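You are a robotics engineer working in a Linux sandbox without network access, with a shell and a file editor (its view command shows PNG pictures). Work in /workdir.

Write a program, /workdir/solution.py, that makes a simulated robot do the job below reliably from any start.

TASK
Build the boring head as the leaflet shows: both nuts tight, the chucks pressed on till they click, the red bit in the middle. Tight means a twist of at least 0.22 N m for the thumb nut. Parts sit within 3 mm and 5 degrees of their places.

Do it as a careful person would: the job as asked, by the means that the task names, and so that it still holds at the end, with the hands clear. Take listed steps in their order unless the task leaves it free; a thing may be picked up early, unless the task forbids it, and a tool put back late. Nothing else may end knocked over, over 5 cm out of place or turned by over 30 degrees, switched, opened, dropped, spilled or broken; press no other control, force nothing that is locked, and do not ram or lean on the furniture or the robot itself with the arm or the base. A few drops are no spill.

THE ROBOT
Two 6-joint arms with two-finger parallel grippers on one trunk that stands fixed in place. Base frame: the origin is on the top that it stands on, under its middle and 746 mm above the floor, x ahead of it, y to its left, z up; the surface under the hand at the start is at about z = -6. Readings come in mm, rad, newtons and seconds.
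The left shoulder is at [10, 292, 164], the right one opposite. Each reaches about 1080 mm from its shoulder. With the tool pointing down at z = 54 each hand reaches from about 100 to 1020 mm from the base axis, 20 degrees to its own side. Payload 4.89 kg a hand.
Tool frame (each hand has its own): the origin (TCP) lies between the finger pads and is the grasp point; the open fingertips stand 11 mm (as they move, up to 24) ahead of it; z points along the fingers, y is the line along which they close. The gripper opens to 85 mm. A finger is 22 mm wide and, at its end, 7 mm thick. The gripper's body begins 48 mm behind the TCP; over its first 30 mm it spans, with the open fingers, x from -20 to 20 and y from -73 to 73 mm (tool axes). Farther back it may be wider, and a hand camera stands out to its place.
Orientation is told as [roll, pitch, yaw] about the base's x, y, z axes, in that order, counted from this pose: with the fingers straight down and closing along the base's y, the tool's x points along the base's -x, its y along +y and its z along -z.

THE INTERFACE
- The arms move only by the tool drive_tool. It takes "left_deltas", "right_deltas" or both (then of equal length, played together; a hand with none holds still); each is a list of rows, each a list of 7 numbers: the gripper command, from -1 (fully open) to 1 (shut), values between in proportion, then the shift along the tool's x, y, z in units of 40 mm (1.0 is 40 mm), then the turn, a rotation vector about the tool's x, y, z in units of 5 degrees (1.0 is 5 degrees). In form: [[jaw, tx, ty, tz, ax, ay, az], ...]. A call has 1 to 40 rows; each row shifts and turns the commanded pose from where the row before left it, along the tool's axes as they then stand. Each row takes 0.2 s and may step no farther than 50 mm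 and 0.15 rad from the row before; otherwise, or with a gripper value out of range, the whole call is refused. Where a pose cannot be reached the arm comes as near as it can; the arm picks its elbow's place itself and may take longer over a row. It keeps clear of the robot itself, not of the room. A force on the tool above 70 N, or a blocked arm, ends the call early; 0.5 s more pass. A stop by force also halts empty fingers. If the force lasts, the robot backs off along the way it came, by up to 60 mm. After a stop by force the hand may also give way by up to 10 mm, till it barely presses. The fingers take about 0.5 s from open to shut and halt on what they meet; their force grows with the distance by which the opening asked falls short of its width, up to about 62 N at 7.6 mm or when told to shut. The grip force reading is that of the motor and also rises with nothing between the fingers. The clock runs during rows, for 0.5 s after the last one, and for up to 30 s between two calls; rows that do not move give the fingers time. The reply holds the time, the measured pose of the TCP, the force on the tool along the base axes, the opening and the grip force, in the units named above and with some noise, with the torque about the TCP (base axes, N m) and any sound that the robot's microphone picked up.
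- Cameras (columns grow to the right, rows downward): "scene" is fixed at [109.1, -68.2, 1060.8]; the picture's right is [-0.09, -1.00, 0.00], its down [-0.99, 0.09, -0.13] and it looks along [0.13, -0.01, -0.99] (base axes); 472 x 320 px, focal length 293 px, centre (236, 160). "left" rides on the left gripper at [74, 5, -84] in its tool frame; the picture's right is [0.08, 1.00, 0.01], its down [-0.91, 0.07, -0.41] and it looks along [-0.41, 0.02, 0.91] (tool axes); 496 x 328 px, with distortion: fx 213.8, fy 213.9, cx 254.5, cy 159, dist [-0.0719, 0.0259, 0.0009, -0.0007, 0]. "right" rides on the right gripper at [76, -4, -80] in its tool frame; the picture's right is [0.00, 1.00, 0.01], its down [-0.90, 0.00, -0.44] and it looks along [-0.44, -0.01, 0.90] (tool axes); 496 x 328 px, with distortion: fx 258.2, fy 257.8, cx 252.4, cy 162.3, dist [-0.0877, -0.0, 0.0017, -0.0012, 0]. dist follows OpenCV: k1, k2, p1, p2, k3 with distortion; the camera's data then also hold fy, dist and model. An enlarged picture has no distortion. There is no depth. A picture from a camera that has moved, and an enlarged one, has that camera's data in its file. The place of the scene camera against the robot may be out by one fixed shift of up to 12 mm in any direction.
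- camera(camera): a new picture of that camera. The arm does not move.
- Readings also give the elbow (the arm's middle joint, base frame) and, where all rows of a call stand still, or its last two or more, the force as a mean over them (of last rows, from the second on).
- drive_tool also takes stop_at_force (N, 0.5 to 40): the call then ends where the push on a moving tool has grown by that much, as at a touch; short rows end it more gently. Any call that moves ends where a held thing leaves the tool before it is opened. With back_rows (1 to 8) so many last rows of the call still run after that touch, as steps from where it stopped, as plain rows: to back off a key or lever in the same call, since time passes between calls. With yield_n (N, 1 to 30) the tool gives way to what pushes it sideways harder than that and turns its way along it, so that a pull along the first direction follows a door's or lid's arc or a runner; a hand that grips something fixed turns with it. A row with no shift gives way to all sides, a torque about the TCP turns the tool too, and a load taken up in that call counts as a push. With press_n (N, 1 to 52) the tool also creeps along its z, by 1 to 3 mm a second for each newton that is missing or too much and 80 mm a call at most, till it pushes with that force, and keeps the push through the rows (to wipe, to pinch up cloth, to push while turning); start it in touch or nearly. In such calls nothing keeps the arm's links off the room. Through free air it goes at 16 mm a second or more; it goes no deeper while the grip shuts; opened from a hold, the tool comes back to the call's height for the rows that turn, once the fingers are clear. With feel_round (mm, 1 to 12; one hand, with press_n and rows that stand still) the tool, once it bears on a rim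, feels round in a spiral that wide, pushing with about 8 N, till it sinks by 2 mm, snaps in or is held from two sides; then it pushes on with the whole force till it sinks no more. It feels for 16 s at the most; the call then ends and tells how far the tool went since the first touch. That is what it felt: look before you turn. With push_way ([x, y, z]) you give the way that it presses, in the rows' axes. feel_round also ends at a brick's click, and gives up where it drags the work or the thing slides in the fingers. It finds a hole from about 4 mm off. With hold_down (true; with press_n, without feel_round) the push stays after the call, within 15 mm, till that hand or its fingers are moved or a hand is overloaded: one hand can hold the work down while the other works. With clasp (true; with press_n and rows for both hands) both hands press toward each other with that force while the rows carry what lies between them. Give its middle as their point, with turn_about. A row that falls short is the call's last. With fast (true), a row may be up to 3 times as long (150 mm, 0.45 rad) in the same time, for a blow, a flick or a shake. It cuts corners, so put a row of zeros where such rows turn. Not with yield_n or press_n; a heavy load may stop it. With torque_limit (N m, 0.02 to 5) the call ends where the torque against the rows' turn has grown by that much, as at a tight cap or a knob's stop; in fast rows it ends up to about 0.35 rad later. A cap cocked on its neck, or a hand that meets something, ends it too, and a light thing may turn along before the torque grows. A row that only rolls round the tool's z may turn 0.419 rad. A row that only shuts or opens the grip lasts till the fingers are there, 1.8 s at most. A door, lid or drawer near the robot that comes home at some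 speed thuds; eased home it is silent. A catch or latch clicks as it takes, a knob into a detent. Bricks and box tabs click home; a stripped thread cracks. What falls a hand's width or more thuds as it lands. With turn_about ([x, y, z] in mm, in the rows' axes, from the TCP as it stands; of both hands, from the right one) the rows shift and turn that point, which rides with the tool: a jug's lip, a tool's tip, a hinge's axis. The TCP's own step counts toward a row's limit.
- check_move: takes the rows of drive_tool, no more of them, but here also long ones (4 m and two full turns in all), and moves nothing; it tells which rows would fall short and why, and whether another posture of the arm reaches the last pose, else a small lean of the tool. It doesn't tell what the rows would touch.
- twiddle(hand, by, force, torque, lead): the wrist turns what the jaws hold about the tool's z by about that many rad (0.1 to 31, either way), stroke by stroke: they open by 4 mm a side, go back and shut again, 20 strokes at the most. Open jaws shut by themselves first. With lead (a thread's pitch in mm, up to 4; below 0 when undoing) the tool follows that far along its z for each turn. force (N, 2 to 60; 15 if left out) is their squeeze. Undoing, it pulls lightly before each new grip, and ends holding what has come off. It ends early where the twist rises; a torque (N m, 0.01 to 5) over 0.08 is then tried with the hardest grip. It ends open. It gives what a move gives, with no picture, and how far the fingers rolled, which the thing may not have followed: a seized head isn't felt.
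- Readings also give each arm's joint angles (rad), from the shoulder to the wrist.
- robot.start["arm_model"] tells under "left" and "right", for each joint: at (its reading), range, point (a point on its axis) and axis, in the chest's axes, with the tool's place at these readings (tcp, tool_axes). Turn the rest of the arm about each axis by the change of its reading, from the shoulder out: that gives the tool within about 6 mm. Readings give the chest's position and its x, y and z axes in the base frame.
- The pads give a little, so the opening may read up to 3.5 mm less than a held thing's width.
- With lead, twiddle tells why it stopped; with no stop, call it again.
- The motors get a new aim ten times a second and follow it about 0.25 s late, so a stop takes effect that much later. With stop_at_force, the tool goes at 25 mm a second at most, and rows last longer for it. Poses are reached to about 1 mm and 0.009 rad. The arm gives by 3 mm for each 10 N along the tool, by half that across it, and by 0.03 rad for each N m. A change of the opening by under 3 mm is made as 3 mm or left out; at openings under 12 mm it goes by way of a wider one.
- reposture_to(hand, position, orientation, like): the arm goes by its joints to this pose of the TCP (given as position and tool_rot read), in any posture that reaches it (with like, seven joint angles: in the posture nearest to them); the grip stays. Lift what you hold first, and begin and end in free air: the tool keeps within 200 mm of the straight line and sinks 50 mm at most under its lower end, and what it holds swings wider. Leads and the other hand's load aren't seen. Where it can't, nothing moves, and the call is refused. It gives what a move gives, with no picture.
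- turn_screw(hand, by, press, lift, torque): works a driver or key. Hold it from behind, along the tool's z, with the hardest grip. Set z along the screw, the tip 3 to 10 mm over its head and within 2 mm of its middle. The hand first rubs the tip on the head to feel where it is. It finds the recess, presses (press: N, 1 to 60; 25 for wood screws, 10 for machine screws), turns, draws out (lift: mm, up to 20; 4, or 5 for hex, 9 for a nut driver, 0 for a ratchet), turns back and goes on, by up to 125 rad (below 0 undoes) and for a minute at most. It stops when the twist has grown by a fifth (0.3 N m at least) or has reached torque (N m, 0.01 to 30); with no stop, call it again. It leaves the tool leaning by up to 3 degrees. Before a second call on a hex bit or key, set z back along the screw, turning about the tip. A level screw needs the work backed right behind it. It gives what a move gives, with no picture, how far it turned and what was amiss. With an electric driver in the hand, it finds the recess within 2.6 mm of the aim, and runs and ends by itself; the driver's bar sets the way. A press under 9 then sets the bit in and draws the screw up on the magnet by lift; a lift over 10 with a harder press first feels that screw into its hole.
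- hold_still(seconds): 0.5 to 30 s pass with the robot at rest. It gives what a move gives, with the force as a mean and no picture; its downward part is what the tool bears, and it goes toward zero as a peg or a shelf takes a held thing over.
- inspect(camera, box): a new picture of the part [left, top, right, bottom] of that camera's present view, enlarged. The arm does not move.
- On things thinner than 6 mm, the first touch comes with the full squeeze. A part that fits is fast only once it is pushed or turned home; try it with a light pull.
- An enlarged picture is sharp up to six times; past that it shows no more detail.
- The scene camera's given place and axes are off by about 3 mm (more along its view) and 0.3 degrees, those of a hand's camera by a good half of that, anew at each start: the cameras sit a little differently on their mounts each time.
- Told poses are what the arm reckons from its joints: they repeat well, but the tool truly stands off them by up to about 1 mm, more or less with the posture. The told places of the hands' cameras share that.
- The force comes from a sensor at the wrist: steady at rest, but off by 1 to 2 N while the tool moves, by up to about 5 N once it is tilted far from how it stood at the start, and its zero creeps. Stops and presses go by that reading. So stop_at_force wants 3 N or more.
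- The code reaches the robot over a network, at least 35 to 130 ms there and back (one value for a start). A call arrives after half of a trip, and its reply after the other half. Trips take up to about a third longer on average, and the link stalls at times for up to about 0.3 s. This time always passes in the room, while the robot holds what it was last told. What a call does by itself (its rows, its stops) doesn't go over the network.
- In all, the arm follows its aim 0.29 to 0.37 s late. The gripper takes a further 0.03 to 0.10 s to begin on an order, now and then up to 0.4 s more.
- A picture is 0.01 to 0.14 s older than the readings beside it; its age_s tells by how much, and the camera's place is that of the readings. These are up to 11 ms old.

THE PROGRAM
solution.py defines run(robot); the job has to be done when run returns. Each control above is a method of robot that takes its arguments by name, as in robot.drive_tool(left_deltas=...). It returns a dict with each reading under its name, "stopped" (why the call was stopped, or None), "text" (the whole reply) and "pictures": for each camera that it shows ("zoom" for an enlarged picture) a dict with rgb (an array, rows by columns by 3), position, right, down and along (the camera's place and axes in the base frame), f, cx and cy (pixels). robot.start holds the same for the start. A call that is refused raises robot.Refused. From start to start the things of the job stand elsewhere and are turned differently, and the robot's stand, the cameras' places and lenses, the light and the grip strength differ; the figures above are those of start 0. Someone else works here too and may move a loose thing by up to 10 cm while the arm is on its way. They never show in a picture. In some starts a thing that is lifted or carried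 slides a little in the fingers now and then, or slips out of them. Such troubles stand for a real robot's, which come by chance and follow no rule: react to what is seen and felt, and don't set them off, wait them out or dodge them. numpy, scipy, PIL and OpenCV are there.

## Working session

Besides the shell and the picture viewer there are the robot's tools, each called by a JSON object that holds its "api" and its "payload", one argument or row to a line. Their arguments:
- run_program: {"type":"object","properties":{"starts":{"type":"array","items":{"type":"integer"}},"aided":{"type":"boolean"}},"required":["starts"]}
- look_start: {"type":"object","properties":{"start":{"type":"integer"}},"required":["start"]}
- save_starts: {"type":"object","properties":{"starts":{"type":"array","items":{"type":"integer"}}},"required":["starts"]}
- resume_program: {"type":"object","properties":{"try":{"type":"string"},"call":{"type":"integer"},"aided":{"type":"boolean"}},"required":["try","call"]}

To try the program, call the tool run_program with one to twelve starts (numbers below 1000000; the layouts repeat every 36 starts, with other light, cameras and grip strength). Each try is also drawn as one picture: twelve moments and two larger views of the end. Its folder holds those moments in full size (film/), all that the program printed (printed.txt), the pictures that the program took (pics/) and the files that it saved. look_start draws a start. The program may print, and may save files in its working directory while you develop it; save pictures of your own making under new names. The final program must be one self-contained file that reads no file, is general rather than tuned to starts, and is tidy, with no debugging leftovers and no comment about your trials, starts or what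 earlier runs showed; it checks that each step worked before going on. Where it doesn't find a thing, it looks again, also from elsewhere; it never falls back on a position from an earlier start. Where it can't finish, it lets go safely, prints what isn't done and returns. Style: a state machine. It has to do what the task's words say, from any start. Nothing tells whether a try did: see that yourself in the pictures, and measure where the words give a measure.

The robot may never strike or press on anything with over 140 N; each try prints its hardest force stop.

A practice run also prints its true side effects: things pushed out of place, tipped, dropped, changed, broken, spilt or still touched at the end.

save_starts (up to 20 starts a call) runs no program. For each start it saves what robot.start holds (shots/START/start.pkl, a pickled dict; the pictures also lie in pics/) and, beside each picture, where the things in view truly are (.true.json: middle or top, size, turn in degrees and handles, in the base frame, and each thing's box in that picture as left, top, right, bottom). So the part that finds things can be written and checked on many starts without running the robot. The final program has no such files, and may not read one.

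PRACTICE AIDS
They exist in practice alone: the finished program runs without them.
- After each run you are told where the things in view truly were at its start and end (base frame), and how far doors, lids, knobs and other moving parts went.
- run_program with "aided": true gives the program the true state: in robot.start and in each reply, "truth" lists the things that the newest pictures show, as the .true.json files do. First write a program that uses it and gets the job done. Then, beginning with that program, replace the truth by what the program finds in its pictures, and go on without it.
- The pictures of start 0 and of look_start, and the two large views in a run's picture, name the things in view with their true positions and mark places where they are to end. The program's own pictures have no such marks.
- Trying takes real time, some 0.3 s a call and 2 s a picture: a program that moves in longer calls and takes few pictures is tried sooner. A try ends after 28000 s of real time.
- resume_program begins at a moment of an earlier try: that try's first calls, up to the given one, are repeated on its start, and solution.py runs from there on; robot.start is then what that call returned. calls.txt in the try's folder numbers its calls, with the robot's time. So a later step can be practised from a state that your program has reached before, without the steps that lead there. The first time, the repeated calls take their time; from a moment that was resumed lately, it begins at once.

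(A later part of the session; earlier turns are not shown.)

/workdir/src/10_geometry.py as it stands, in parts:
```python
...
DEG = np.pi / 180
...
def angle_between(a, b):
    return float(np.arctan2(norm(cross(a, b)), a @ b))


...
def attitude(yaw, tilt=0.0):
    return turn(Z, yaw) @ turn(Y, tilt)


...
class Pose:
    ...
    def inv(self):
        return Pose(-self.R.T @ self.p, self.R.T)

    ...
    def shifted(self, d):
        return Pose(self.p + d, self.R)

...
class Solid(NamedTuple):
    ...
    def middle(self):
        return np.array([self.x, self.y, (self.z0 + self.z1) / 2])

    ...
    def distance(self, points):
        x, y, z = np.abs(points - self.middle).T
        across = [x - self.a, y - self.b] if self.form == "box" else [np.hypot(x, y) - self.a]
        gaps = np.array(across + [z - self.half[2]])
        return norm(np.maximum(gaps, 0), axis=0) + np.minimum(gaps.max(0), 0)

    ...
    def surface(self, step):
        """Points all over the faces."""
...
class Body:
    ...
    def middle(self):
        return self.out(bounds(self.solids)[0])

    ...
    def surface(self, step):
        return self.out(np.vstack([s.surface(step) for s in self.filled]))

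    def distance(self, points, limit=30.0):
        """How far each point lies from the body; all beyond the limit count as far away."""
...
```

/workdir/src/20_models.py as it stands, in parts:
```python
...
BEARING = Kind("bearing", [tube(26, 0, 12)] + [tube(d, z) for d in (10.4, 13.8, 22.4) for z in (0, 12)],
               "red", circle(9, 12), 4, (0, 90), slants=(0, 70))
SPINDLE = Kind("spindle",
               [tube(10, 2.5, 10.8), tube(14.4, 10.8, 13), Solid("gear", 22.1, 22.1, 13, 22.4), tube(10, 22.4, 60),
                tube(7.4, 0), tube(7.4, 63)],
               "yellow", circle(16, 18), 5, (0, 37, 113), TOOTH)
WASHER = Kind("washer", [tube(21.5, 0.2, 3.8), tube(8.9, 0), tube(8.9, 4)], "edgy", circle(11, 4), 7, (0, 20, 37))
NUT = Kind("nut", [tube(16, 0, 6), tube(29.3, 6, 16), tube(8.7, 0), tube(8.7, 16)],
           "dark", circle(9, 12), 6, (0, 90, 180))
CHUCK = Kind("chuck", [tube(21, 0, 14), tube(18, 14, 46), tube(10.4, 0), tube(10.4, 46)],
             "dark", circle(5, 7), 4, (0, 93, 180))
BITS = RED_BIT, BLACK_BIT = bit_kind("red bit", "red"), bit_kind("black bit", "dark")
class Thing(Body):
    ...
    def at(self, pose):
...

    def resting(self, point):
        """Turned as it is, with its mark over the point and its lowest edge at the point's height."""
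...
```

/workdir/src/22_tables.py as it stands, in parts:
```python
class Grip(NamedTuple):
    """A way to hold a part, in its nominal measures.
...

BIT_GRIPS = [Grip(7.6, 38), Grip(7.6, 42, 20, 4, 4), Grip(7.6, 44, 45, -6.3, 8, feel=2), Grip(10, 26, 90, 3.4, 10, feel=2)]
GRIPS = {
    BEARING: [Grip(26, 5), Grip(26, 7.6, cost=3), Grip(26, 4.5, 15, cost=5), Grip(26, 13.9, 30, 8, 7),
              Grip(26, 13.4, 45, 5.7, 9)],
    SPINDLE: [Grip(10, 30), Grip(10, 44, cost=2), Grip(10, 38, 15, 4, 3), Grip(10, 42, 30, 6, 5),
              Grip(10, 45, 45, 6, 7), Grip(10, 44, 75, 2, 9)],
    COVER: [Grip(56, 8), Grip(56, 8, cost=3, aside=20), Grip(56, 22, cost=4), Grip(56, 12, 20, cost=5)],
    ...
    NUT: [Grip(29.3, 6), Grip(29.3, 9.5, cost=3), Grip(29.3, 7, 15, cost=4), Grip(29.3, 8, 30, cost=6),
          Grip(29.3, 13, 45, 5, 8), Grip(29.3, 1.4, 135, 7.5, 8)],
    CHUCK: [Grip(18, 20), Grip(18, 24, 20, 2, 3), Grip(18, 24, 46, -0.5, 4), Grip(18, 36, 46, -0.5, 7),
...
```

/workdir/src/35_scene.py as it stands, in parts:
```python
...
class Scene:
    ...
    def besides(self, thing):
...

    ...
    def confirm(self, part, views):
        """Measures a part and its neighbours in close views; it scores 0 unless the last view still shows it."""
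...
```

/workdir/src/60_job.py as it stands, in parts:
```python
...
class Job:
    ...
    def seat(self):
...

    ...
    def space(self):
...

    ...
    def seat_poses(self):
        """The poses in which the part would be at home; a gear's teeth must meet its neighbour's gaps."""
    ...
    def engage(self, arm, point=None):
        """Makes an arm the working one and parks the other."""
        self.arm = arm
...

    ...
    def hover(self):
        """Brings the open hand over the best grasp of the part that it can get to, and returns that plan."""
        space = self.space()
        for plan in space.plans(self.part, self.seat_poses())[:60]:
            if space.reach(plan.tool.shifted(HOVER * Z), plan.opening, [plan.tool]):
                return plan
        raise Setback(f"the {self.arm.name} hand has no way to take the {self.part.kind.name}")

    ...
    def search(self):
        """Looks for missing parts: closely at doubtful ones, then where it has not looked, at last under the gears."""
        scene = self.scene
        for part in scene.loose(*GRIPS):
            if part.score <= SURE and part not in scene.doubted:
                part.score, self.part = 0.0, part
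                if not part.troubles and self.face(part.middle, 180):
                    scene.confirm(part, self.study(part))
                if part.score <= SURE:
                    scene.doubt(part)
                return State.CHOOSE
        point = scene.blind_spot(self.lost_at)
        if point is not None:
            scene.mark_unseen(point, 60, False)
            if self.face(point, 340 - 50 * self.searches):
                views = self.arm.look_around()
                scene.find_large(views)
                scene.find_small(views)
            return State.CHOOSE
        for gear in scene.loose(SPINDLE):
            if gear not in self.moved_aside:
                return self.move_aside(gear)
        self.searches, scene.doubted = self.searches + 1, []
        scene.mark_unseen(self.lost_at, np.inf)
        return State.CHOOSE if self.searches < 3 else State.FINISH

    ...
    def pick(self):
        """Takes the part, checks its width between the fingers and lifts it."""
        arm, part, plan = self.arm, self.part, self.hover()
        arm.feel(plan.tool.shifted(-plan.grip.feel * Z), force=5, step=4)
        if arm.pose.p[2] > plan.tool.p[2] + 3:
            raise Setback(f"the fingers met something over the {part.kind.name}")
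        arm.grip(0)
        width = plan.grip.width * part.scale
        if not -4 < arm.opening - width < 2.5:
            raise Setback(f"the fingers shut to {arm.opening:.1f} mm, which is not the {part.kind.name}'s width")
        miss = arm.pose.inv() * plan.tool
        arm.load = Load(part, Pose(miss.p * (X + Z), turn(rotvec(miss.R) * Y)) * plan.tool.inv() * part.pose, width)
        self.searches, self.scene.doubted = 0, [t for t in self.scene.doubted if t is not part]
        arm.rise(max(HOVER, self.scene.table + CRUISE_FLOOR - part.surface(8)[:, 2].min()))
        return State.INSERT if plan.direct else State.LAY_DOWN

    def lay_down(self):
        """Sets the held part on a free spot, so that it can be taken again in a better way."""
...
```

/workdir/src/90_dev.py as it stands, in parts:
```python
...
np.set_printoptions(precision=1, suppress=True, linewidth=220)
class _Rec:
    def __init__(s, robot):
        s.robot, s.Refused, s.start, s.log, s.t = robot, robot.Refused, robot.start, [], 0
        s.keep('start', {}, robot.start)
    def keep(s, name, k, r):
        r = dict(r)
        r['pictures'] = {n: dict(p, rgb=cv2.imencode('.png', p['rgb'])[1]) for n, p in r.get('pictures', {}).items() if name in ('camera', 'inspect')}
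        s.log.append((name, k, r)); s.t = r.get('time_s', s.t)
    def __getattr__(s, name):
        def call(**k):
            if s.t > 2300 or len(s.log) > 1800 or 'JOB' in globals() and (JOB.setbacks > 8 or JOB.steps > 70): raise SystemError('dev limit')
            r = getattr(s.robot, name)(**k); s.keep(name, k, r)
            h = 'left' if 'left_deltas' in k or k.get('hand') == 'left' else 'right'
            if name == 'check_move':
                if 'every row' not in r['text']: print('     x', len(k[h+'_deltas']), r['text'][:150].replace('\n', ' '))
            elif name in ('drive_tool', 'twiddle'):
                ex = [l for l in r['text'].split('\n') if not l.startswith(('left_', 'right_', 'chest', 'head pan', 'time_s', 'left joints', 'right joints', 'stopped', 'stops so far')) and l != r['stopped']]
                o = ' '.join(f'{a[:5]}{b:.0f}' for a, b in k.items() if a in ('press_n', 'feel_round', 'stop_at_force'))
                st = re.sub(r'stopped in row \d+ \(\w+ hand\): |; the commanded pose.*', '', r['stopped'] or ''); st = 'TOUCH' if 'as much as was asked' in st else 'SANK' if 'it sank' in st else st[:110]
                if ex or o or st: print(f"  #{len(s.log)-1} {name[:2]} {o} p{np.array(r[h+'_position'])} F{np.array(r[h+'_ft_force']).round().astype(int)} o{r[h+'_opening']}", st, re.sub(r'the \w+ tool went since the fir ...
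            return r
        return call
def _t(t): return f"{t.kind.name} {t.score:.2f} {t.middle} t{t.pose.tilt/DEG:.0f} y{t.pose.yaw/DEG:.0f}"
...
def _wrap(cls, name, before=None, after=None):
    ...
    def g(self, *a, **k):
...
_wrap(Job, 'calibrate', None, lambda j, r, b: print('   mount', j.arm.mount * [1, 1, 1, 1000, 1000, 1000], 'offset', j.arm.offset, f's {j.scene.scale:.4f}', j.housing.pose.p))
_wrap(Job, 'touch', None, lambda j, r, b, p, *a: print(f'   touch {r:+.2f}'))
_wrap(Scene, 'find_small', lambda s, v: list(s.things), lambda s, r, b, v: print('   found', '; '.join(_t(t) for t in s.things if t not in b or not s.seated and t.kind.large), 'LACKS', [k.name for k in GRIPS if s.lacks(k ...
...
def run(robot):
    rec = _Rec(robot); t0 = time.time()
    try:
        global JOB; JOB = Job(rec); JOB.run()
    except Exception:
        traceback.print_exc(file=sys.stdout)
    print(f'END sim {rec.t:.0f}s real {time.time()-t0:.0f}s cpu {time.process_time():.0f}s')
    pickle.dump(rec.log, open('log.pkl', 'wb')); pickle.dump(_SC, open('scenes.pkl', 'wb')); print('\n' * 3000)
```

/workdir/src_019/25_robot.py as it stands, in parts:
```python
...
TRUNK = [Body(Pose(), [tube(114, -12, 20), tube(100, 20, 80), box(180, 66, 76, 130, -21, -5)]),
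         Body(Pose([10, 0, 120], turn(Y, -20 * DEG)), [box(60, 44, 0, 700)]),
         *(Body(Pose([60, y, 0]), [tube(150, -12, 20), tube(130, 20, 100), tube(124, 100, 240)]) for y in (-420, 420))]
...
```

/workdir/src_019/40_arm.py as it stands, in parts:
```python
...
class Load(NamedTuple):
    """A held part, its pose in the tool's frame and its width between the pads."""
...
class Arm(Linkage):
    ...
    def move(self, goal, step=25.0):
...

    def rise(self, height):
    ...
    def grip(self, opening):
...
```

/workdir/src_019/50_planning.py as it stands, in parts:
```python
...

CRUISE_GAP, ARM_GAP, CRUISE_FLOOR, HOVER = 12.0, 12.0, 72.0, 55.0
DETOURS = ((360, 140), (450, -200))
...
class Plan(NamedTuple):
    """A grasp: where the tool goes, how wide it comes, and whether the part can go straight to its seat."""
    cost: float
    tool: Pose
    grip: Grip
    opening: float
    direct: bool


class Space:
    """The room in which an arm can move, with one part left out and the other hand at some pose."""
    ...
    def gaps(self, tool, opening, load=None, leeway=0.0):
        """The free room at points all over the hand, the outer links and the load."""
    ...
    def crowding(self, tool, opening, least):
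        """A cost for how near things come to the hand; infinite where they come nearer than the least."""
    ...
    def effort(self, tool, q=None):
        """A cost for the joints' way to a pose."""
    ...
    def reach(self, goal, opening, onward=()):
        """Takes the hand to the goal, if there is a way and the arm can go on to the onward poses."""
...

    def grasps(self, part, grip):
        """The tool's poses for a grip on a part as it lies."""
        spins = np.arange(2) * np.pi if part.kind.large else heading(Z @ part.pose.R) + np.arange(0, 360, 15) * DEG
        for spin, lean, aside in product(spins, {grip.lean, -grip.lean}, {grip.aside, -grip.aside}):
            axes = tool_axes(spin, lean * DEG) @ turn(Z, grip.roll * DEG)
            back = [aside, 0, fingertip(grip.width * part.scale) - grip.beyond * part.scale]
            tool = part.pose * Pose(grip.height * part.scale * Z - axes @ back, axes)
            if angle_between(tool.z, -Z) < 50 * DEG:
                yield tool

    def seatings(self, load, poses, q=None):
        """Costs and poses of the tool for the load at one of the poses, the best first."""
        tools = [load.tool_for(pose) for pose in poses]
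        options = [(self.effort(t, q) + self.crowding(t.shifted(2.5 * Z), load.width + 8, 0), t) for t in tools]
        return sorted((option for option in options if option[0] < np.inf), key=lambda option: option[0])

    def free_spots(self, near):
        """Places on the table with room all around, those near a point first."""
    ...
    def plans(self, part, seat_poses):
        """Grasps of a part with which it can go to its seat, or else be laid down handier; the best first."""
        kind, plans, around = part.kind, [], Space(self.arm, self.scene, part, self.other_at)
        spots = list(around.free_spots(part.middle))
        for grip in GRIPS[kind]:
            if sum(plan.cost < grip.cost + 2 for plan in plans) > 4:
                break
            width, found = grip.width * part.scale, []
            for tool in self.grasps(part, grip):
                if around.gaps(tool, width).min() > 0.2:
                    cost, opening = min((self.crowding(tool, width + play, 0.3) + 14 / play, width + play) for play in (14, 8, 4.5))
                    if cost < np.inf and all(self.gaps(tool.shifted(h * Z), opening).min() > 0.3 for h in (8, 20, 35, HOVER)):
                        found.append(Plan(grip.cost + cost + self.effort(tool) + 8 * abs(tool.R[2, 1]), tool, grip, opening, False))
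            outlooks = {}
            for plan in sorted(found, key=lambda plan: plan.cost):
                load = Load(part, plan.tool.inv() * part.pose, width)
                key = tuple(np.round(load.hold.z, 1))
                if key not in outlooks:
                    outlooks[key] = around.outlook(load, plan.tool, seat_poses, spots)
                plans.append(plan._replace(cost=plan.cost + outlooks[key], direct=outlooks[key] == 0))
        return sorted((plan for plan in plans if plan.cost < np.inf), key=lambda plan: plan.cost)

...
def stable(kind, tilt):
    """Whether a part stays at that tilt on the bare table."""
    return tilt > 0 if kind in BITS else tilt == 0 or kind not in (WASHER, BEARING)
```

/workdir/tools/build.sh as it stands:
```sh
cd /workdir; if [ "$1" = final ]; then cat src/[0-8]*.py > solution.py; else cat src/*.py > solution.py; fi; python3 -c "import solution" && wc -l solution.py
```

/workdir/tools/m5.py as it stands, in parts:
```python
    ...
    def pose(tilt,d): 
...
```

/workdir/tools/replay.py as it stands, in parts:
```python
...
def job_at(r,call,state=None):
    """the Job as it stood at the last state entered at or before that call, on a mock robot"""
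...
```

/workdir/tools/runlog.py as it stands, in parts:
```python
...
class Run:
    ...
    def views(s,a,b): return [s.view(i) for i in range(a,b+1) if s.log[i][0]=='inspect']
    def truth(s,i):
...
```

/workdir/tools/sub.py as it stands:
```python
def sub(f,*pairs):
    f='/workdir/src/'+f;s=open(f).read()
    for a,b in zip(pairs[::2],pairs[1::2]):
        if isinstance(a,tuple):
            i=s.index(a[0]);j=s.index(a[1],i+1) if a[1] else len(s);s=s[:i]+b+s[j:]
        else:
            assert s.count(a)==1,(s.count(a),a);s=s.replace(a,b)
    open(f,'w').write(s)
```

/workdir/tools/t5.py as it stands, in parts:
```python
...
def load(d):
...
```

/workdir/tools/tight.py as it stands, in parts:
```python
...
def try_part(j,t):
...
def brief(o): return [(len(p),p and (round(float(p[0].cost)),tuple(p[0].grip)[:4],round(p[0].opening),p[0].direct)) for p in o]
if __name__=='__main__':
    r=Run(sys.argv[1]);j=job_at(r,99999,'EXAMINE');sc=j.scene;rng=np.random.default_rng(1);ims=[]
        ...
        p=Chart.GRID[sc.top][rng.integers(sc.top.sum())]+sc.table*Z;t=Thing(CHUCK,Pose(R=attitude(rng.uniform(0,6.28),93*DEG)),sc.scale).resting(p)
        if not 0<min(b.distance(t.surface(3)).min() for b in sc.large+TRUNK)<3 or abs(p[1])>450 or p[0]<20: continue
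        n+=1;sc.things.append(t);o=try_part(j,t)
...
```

View /workdir/out/a.png

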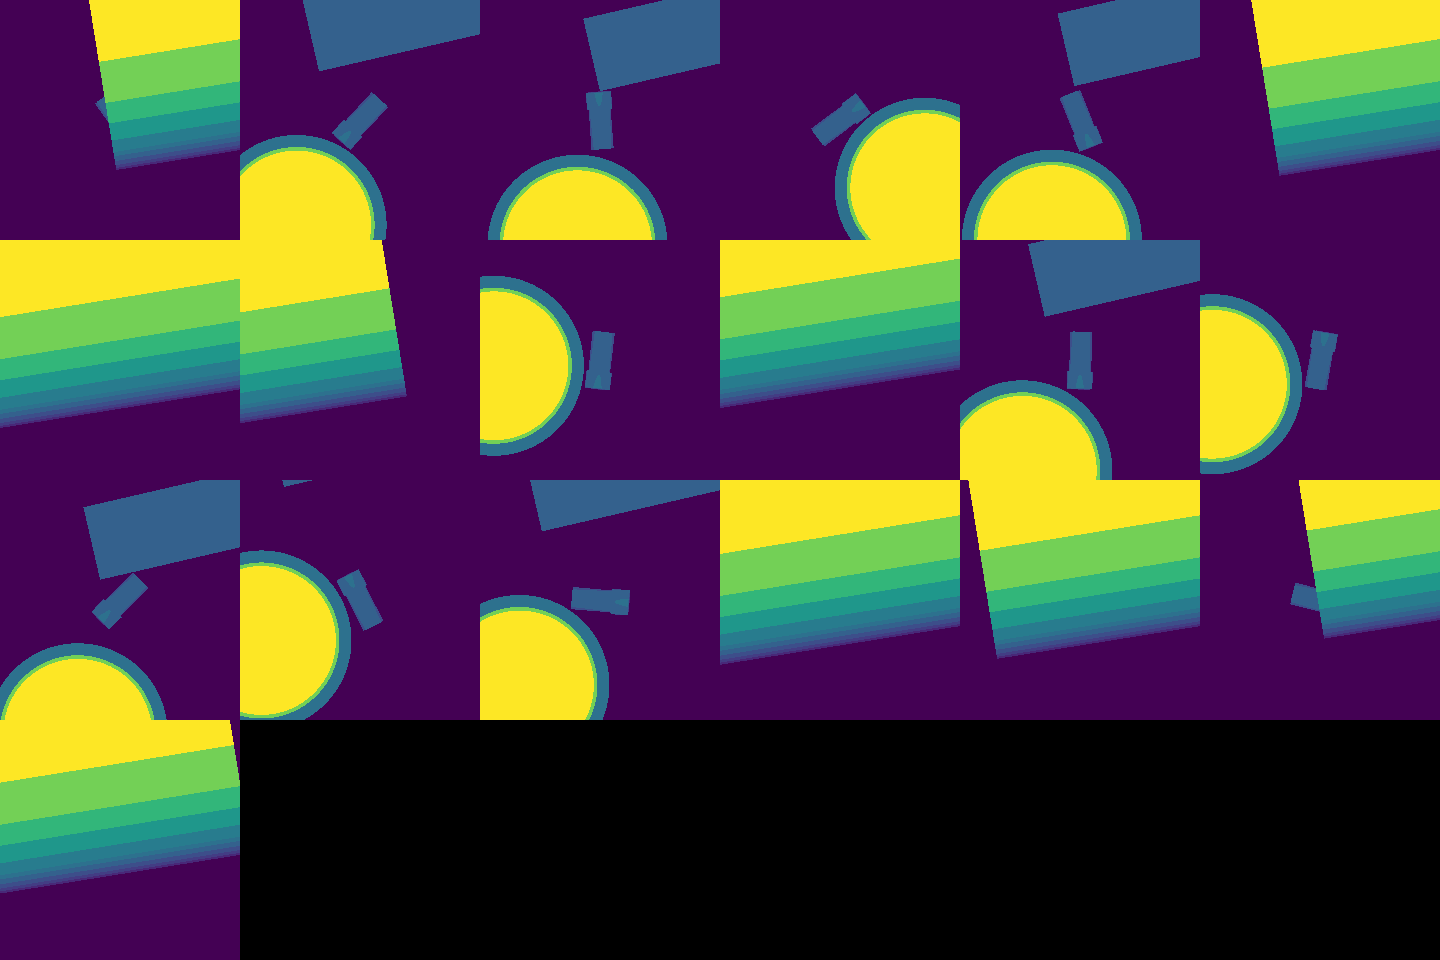

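```bash
cd /workdir && export OMP_NUM_THREADS=1 OPENBLAS_NUM_THREADS=1; cat > out/t.py <<'E'
exec(open('/workdir/tools/sub.py').read())
sub('50_planning.py',
'''    """A grasp: where the tool goes, how wide it comes, and whether the part can go straight to its seat."""
    cost: float
    tool: Pose
''','''    """A grasp: where the tool goes, from where and how wide it comes, and whether the part can go straight to its seat."""
    cost: float
    tool: Pose
    hover: Pose
''',
'if angle_between(tool.z, -Z) < 50 * DEG:\n                yield tool','if angle_between(tool.z, -Z) < most_lean * DEG:\n                yield tool',
'def grasps(self, part, grip):','def grasps(self, part, grip, most_lean=50):',
('            for tool in self.grasps(part, grip):\n                if around','            outlooks = {}'),'''            for tool in (t for t in self.grasps(part, grip, 62) if around.gaps(t, width).min() > 0.2):
                cost, opening = min((self.crowding(tool, width + play, 0.3) + 14 / play, width + play) for play in (14, 8, 4.5))
                hover = cost < np.inf and self.way_in(tool, opening)
                if hover:
                    cost += grip.cost + self.effort(tool) + 8 * abs(tool.R[2, 1]) + 20 * (angle_between(tool.z, -Z) > 50 * DEG)
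                    found.append(Plan(cost, tool, hover, grip, opening, False))
''',
'''    def seatings(''','''    def way_in(self, tool, opening):
        """A pose from which the hand can go straight to the given one: over it, or else behind it. None if there is none."""
        ways = (way for way in (Z, -tool.z) if all(self.gaps(tool.shifted(d * way), opening).min() > 0.3 for d in (8, 20, 35, HOVER)))
        return next((tool.shifted(HOVER * way) for way in ways), None)

    def seatings(''')
sub('60_job.py','space.reach(plan.tool.shifted(HOVER * Z), plan.opening','space.reach(plan.hover, plan.opening',
'''        arm.rise(max(HOVER, self.scene.table + CRUISE_FLOOR - part.surface(8)[:, 2].min()))
''','''        arm.move(plan.hover)
''')
sub('50_planning.py','CRUISE_GAP, ARM_GAP, CRUISE_FLOOR, HOVER = 12.0, 12.0, 72.0, 55.0','CRUISE_GAP, ARM_GAP, HOVER = 12.0, 12.0, 55.0')
E
python3 out/t.py; grep -n CRUISE_FLOOR src/*.py; sed -i 's/for b in sc.large+TRUNK)<3/for b in sc.large+TRUNK if b not in sc.of(LEAFLET))<3/' tools/tight.py
cat > tools/rests.py <<'E'
# the chain of grasps from every rest of every kind, on the mock robot
src=open('/workdir/tools/tight.py').read();exec(src[:src.index("if __name__=='__main__'")])
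r=Run('019_start4');rng=np.random.default_rng(int(sys.argv[1]))
for kind in (BEARING,SPINDLE,NUT,CHUCK,BLACK_BIT,RED_BIT):
  for which in (0,-1):
    c=int(re.findall(r'#(\d+) >EXAMINE . '+kind.name,r.txt)[which])
    for tilt in kind.rests[1:]:
        j=job_at(r,c,'EXAMINE');t=j.part;sc=j.scene;spots=list(Space(j.arm,sc,t).free_spots(np.array([rng.uniform(150,450),rng.uniform(-300,300),0])))
        t.pose=t.at(Pose(R=attitude(rng.uniform(0,6.28),tilt))).resting(spots[0]).pose;print(kind.name,round(tilt/DEG),t.middle.round(),end=': ');t0=time.time()
        try:
          for k in range(5):
            a=min(j.arms,key=j.prospect);j.engage(a,t.middle);p=j.hover();a.move(p.tool);a.grip(p.grip.width*t.scale);a.load=Load(t,p.tool.inv()*t.pose,a.opening);a.move(p.hover)
            print(a.name[0],tuple(p.grip)[:4],f'c{p.cost:.0f} lean{angle_between(p.tool.z,-Z)/DEG:.0f}',end=' ')
            if p.direct:
                sp=j.space();g=next((g for _,g in sp.seatings(a.load,j.seat_poses()) if sp.reach(g.shifted(40*Z),a.load.width)),None);print('SEAT' if g else 'NO WAY',end='');break
            a.feel=lambda goal,**k:a.move(goal.shifted(6*Z));j.lay_down();print(f'-> t{t.pose.tilt/DEG:.0f}',end='; ')
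        except Setback as e: print('SETBACK',e,end='')
        print(f' {time.time()-t0:.0f}s',flush=True)
E
(python3 tools/tight.py 019_start10 80 a > out/b1.txt 2>&1 & python3 tools/rests.py 1 > out/b2.txt 2>&1; wait); cat out/b1.txt out/b2.txt
```

```text
[75.91 36.6   5.15] [(2, (41, (46, 23, 90, 7), 61, False)), (2, (41, (46, 23, 90, 7), 61, False))]
[ 116.08 -349.82    5.12] -53 [(0, []), (0, [])]
[159.32 396.13   5.12] -158 [(0, []), (1, (37, (18, 28, 65, 3), 33, False))]
[ 64.4  331.15   5.12] 174 [(0, []), (1, (42, (46, 23, 90, 1.5), 61, False))]
[151.49 371.52   5.12] 178 [(0, []), (2, (36, (18, 28, 65, 3), 33, False))]
[ 79.76 329.89   5.12] -10 [(0, []), (0, [])]
[170.63 384.29   5.12] 135 [(0, []), (0, [])]
[ 74.05 -34.24   5.12] 15 [(1, (38, (21, 12, 135, 1), 36, False)), (1, (38, (21, 12, 135, 1), 36, False))]
[147.5  391.51   5.12] 92 [(0, []), (1, (42, (46, 23, 90, 1.5), 61, False))]
[217.01 427.99   5.12] 166 [(0, []), (1, (43, (46, 23, 90, 5), 61, False))]
[82.56 18.4   5.12] -145 [(0, []), (0, [])]
[146.01 451.47   5.12] -87 [(0, []), (0, [])]
bearing 90 [359. 286.   5.]: l (26, 13.4, 45, 5.7) c21 lean45 -> t0; l (26, 5, 0, 0) c1 lean0 SEAT 2s
bearing 90 [ 348. -174.    5.]: SETBACK the right hand has no way to take the bearing 0s
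spindle 37 [376. 225.  21.]: l (10, 30, 0, 0) c2 lean37 SEAT 2s
spindle 113 [161. 141.   8.]: l (10, 44, 75, 2) c36 lean38 -> t37; l (10, 30, 0, 0) c1 lean37 SEAT 2s
spindle 37 [171. 152.  21.]: r (10, 30, 0, 0) c2 lean37 SEAT 2s
spindle 113 [ 184. -268.    8.]: SETBACK the right hand has no way to take the spindle 0s
nut 90 [ 342. -125.    7.]: r (29.3, 13, 45, 5) c20 lean45 -> t0; r (29.3, 6, 0, 0) c1 lean0 SEAT 5s
nut 180 [342.  -3.  -0.]: l (29.3, 1.4, 135, 7.5) c35 lean45 -> t90; l (29.3, 13, 45, 5) c20 lean45 -> t0; l (29.3, 6, 0, 0) c1 lean0 SEAT 6s
nut 90 [367. 208.   7.]: l (29.3, 13, 45, 5) c21 lean45 -> t0; l (29.3, 6, 0, 0) c1 lean0 SEAT 2s
nut 180 [ 342. -150.   -0.]: r (29.3, 1.4, 135, 7.5) c35 lean45 -> t90; l (29.3, 13, 45, 5) c20 lean45 -> t0; l (29.3, 6, 0, 0) c1 lean0 SEAT 7s
chuck 93 [ 330. -162.    2.]: r (21, 4, 90, 7) c36 lean3 -> t93; r (18, 24, 46, -0.5) c16 lean47 -> t0; r (18, 20, 0, 0) c1 lean0 SEAT 24s
chuck 180 [342.  39.  16.]: l (21, 12, 135, 1) c37 lean45 -> t93; l (18, 24, 46, -0.5) c16 lean47 -> t0; l (18, 20, 0, 0) c1 lean0 SEAT 17s
chuck 93 [158. 148.   2.]: r (18, 24, 46, -0.5) c16 lean47 -> t0; r (18, 20, 0, 0) c1 lean0 SEAT 9s
chuck 180 [174. 144.  16.]: l (21, 12, 135, 1) c37 lean45 -> t93; l (18, 30, 90, 7) c36 lean3 -> t93; l (18, 24, 46, -0.5) c16 lean47 -> t0; l (18, 20, 0, 0) c1 lean0 SEAT 27s
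black bit 91 [ 339. -146.   -3.]: r (7.6, 44, 45, -6.3) c11 lean46 SEAT 1s
black bit 91 [342.  23.  -3.]: l (7.6, 44, 45, -6.3) c11 lean46 SEAT 1s
red bit 91 [176. 149.  -3.]: l (10, 26, 90, 3.4) c39 lean1 -> t91; l (7.6, 44, 45, -6.3) c10 lean46 SEAT 2s
red bit 91 [ 340. -145.   -3.]: r (7.6, 44, 45, -6.3) c12 lean46 SEAT 1s
```

```bash
cd /workdir && export OMP_NUM_THREADS=1 OPENBLAS_NUM_THREADS=1; cat > out/t.py <<'E'
exec(open('/workdir/tools/sub.py').read())
sub('50_planning.py','CRUISE_GAP, ARM_GAP, HOVER = 12.0, 12.0, 55.0','CRUISE_GAP, ARM_GAP, CRUISE_FLOOR, HOVER = 12.0, 12.0, 72.0, 55.0',
'tilt == 0 or kind not in (WASHER, BEARING)','tilt == 0 or kind is not WASHER')
sub('60_job.py','''        arm.move(plan.hover)
''','''        arm.move(plan.hover)
        arm.rise(max(0, self.scene.table + CRUISE_FLOOR - part.surface(8)[:, 2].min()))
''')
sub('22_tables.py','Grip(26, 13.4, 45, 5.7, 9)]','Grip(26, 13.4, 45, 5.7, 9), Grip(26, 6, 90, 7, 10), Grip(12, 6, 90, 4, 12, roll=90)]',
'Grip(10, 44, 75, 2, 9)]','Grip(10, 44, 75, 2, 9), Grip(10, 43, 98, 4, 10), Grip(44, 18, 113, 7, 12)]',
'Grip(29.3, 1.4, 135, 7.5, 8)]','Grip(29.3, 1.4, 135, 7.5, 8), Grip(29.3, 11, 90, 7, 10),\n          Grip(29.3, 13.5, 180, cost=10)]')
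E
python3 out/t.py; cat > tools/tight2.py <<'E'
src=open('/workdir/tools/tight.py').read();exec(src[:src.index("if __name__=='__main__'")])
r=Run(sys.argv[1]);rng=np.random.default_rng(2)
for kind in (BEARING,SPINDLE,NUT,WASHER,BLACK_BIT):
    c=int(re.findall(r'#(\d+) >EXAMINE . '+kind.name,r.txt)[0]);j=job_at(r,c,'EXAMINE');t=j.part;sc=j.scene
    for tilt in kind.rests[:1 if kind is WASHER else 9][kind in BITS:]:
        n=0;bad=[]
        while n<14:
            p=np.array([rng.uniform(40,470),rng.uniform(-400,400),sc.table]);t.pose=t.at(Pose(R=attitude(rng.uniform(0,6.28),tilt))).resting(p).pose
            g=min(b.distance(t.surface(3),60).min() for b in sc.large+TRUNK)
            if not 0<g<25 or min(b.distance(t.surface(3)).min() for b in sc.besides(t) if not b.kind.large)<22: continue
            n+=1
            if not sum(map(len,try_part(j,t))): bad.append((t.middle.round()[:2].tolist(),round(g),min(sc.large+TRUNK,key=lambda b:b.distance(t.surface(3)).min()) in TRUNK))
        print(kind.name,round(tilt/DEG),bad,flush=True)
E
(python3 tools/tight2.py 019_start4 > out/b1.txt 2>&1 & python3 tools/tight2.py 019_start9 > out/b2.txt 2>&1; wait); cat out/b1.txt out/b2.txt
```

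```text
bearing 0 []
bearing 90 [([45.0, 319.0], 20, True), ([155.0, -376.0], 16, True), ([121.0, 334.0], 20, True), ([307.0, 275.0], 0, False)]
spindle 0 []
spindle 37 []
spindle 113 [([222.0, -314.0], 11, False), ([152.0, -368.0], 15, True)]
nut 0 []
nut 90 [([249.0, -294.0], 4, False), ([244.0, -271.0], 1, False), ([48.0, -306.0], 22, True), ([96.0, 20.0], 25, True), ([84.0, 7.0], 17, True), ([63.0, -50.0], 10, True), ([143.0, -367.0], 6, True), ([170.0, 382.0], 24, True)]
nut 180 [([223.0, 94.0], 0, False)]
washer 0 [([117.0, -344.0], 8, True), ([130.0, 351.0], 12, True), ([141.0, -363.0], 12, True)]
black bit 91 [([142.0, -42.0], 13, False), ([66.0, -74.0], 5, True), ([214.0, -245.0], 13, False), ([209.0, -372.0], 20, False)]
bearing 0 []
bearing 90 [([353.0, 302.0], 1, False), ([342.0, -213.0], 4, False), ([357.0, 307.0], 5, False), ([45.0, 320.0], 20, True)]
spindle 0 []
spindle 37 []
spindle 113 [([132.0, -345.0], 3, True)]
nut 0 []
nut 90 [([231.0, 2.0], 19, False), ([49.0, -306.0], 24, True), ([62.0, -49.0], 11, True), ([143.0, -368.0], 8, True), ([108.0, -323.0], 19, True), ([324.0, -176.0], 12, False), ([263.0, 364.0], 1, False)]
nut 180 []
washer 0 [([51.0, -321.0], 15, True)]
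black bit 91 [([330.0, -126.0], 8, False), ([350.0, -305.0], 0, False), ([70.0, 300.0], 17, True), ([348.0, -269.0], 9, False), ([242.0, 62.0], 6, False), ([71.0, 80.0], 18, True)]
```

```bash
cd /workdir && export OMP_NUM_THREADS=1 OPENBLAS_NUM_THREADS=1; cat > out/t.py <<'E'
exec(open('/workdir/tools/sub.py').read())
sub('22_tables.py','Grip(29.3, 13.5, 180, cost=10)]','Grip(29.3, 13.5, 180, cost=10), Grip(16, 8, 90, 4, 12, roll=90)]',
'Grip(10, 26, 90, 3.4, 10, feel=2)]','\n             Grip(10, 26, 90, 3.4, 10, feel=2), Grip(10, 2, 90, 3.4, 11, feel=2), Grip(7.6, 66, 90, 2.4, 12, feel=2)]')
sub('22_tables.py','8, feel=2), \n','8, feel=2),\n')
sub('60_job.py','if not part.troubles and self.face','if part.troubles < 2 and self.face')
E
python3 out/t.py; cat > out/t2.py <<'E'
exec(open('/workdir/tools/replay.py').read())
def redo(name,pat,sel):
    r=Run(name);calls=[int(x) for x in re.findall(r'#(\d+) >EXAMINE . '+pat,r.txt)]
    for c in calls[sel]:
        j=job_at(r,c,'EXAMINE');t=j.part;V=r.views(c+1,min(c+16,len(r.log)-1))[:2];t0=time.time();j.scene.confirm(t,V)
        T=sorted((u for u in r.truth(V[-1].i)),key=lambda u:norm(u.middle-t.middle))[:1]
        print(name,c,t.kind.name,round(t.score,2),round(t.pose.tilt/DEG),[(u.kind.name,u.middle-t.middle) for u in T],f'{time.time()-t0:.1f}s',flush=True)
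redo('019_start5','chuck',slice(-7,-4));redo('019_start5','chuck',slice(0,1));redo('019_start9','nut',slice(0,5));redo('019_start8','bearing',slice(3,8));redo('019_start1','spindle',slice(0,9));redo('019_start1','nut',slice(0,3));redo('019_start4',r'\w+ bit',slice(0,3))
E
(python3 out/t2.py > out/b1.txt 2>&1 & python3 tools/bench.py 019_start1 019_start2 019_start5 019_start9 019_start8 > out/b2.txt 2>&1; wait); cat out/b1.txt out/b2.txt
```

```text
019_start5 740 chuck 0.36 93 [('chuck', array([ -7.28, -18.48,  -1.29]))] 0.7s
019_start5 751 chuck 0.5 95 [('chuck', array([-19.18,   5.88,  -8.26]))] 0.7s
019_start5 762 chuck 0.5 96 [('chuck', array([-19.72,   5.73,  -8.55]))] 0.7s
019_start5 533 chuck 0.35 96 [('washer', array([-6.91, 19.07, 47.2 ]))] 1.0s
019_start9 542 nut 0.39 90 [('chuck', array([-6.05,  6.94, -3.82]))] 0.6s
019_start9 554 nut 0.4 90 [('chuck', array([-3.06,  7.32, -4.19]))] 0.6s
019_start9 568 nut 0.48 90 [('chuck', array([ 0.08,  7.06, -5.19]))] 0.5s
019_start9 584 nut 0.74 0 [('nut', array([ 0.04,  0.51, -0.2 ]))] 0.5s
019_start9 617 nut 0.45 90 [('chuck', array([ 4.29,  6.58, -5.19]))] 0.6s
019_start8 188 bearing 0.0 0 [('bearing', array([-30.03,  42.84,   6.66]))] 0.7s
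019_start8 217 bearing 0.61 90 [('bearing', array([-0.04,  0.39, -0.46]))] 0.4s
019_start8 225 bearing 0.63 90 [('bearing', array([-0.05,  0.79, -0.46]))] 0.4s
019_start8 248 bearing 0.63 90 [('bearing', array([-0.38,  0.26, -0.46]))] 0.4s
019_start8 270 bearing 0.64 90 [('bearing', array([ 0.19,  0.68, -0.46]))] 0.4s
019_start1 252 spindle 0.0 0 [('spindle', array([-48.09,  24.33, -17.95]))] 1.3s
019_start1 266 spindle 0.63 113 [('spindle', array([-0.54,  0.27, -0.54]))] 1.3s
019_start1 314 spindle 0.62 113 [('spindle', array([-0.56,  0.26, -0.54]))] 1.4s
019_start1 335 spindle 0.66 37 [('spindle', array([-0.03, -0.58, -0.69]))] 1.3s
019_start1 391 spindle 0.71 0 [('spindle', array([ 0.42, -0.33, -0.84]))] 1.3s
019_start1 440 spindle 0.62 113 [('spindle', array([-0.47, -0.22, -0.52]))] 1.3s
019_start1 461 spindle 0.68 37 [('spindle', array([ 0.22, -0.39, -0.69]))] 1.2s
019_start1 478 spindle 0.33 37 [('spindle', array([ 3.35, 16.74, -0.51]))] 1.2s
019_start1 502 spindle 0.68 37 [('spindle', array([-0.14, -0.45, -0.68]))] 1.2s
019_start1 648 nut 0.75 0 [('nut', array([0.23, 0.32, 0.1 ]))] 0.5s
019_start1 669 nut 0.29 0 [('washer', array([ 37.93, -13.77,  51.61]))] 0.8s
019_start1 684 nut 0.74 180 [('nut', array([ 0.25, -0.21, -0.18]))] 0.5s
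019_start4 761 black bit 0.71 0 [('black bit', array([-0.81,  0.77, -1.37]))] 0.5s
019_start4 787 red bit 0.68 0 [('red bit', array([-1.05,  0.42, -0.46]))] 0.4s
019_start4 812 black bit 0.72 0 [('black bit', array([-0.65,  0.71, -0.79]))] 0.4s
019_start1 17 29s FALSE? ['nut 0.78 [ 442. -163.    5.] t0'] MISSED ['spindle 0.00 [137. -10.  15.] t113']
019_start2 16 34s FALSE? ['nut 0.79 [398. -25.   1.] t0'] MISSED []
019_start5 17 35s FALSE? ['chuck 0.41 [ -16. -327.    3.] t93'] MISSED ['chuck 0.00 [ 265. -334.    3.] t93']
019_start9 17 36s FALSE? ['nut 0.68 [439. 111.   8.] t90'] MISSED ['nut 0.00 [ 84. -39.   2.] t0']
019_start8 17 41s FALSE? [] MISSED []
```

```bash
cd /workdir && cat > out/t.py <<'E'
exec(open('/workdir/tools/sub.py').read())
sub('90_dev.py','s.t > 2300','s.t > LIMIT','class _Rec:','LIMIT = 2600\nclass _Rec:',"_wrap(Job, 'touch'","_wrap(Scene, 'doubt', lambda s, p: print('DOUBT: ', _t(p)))\n_wrap(Job, 'touch'")
E
python3 out/t.py; sh tools/build.sh
```

```text
1732 solution.py
```

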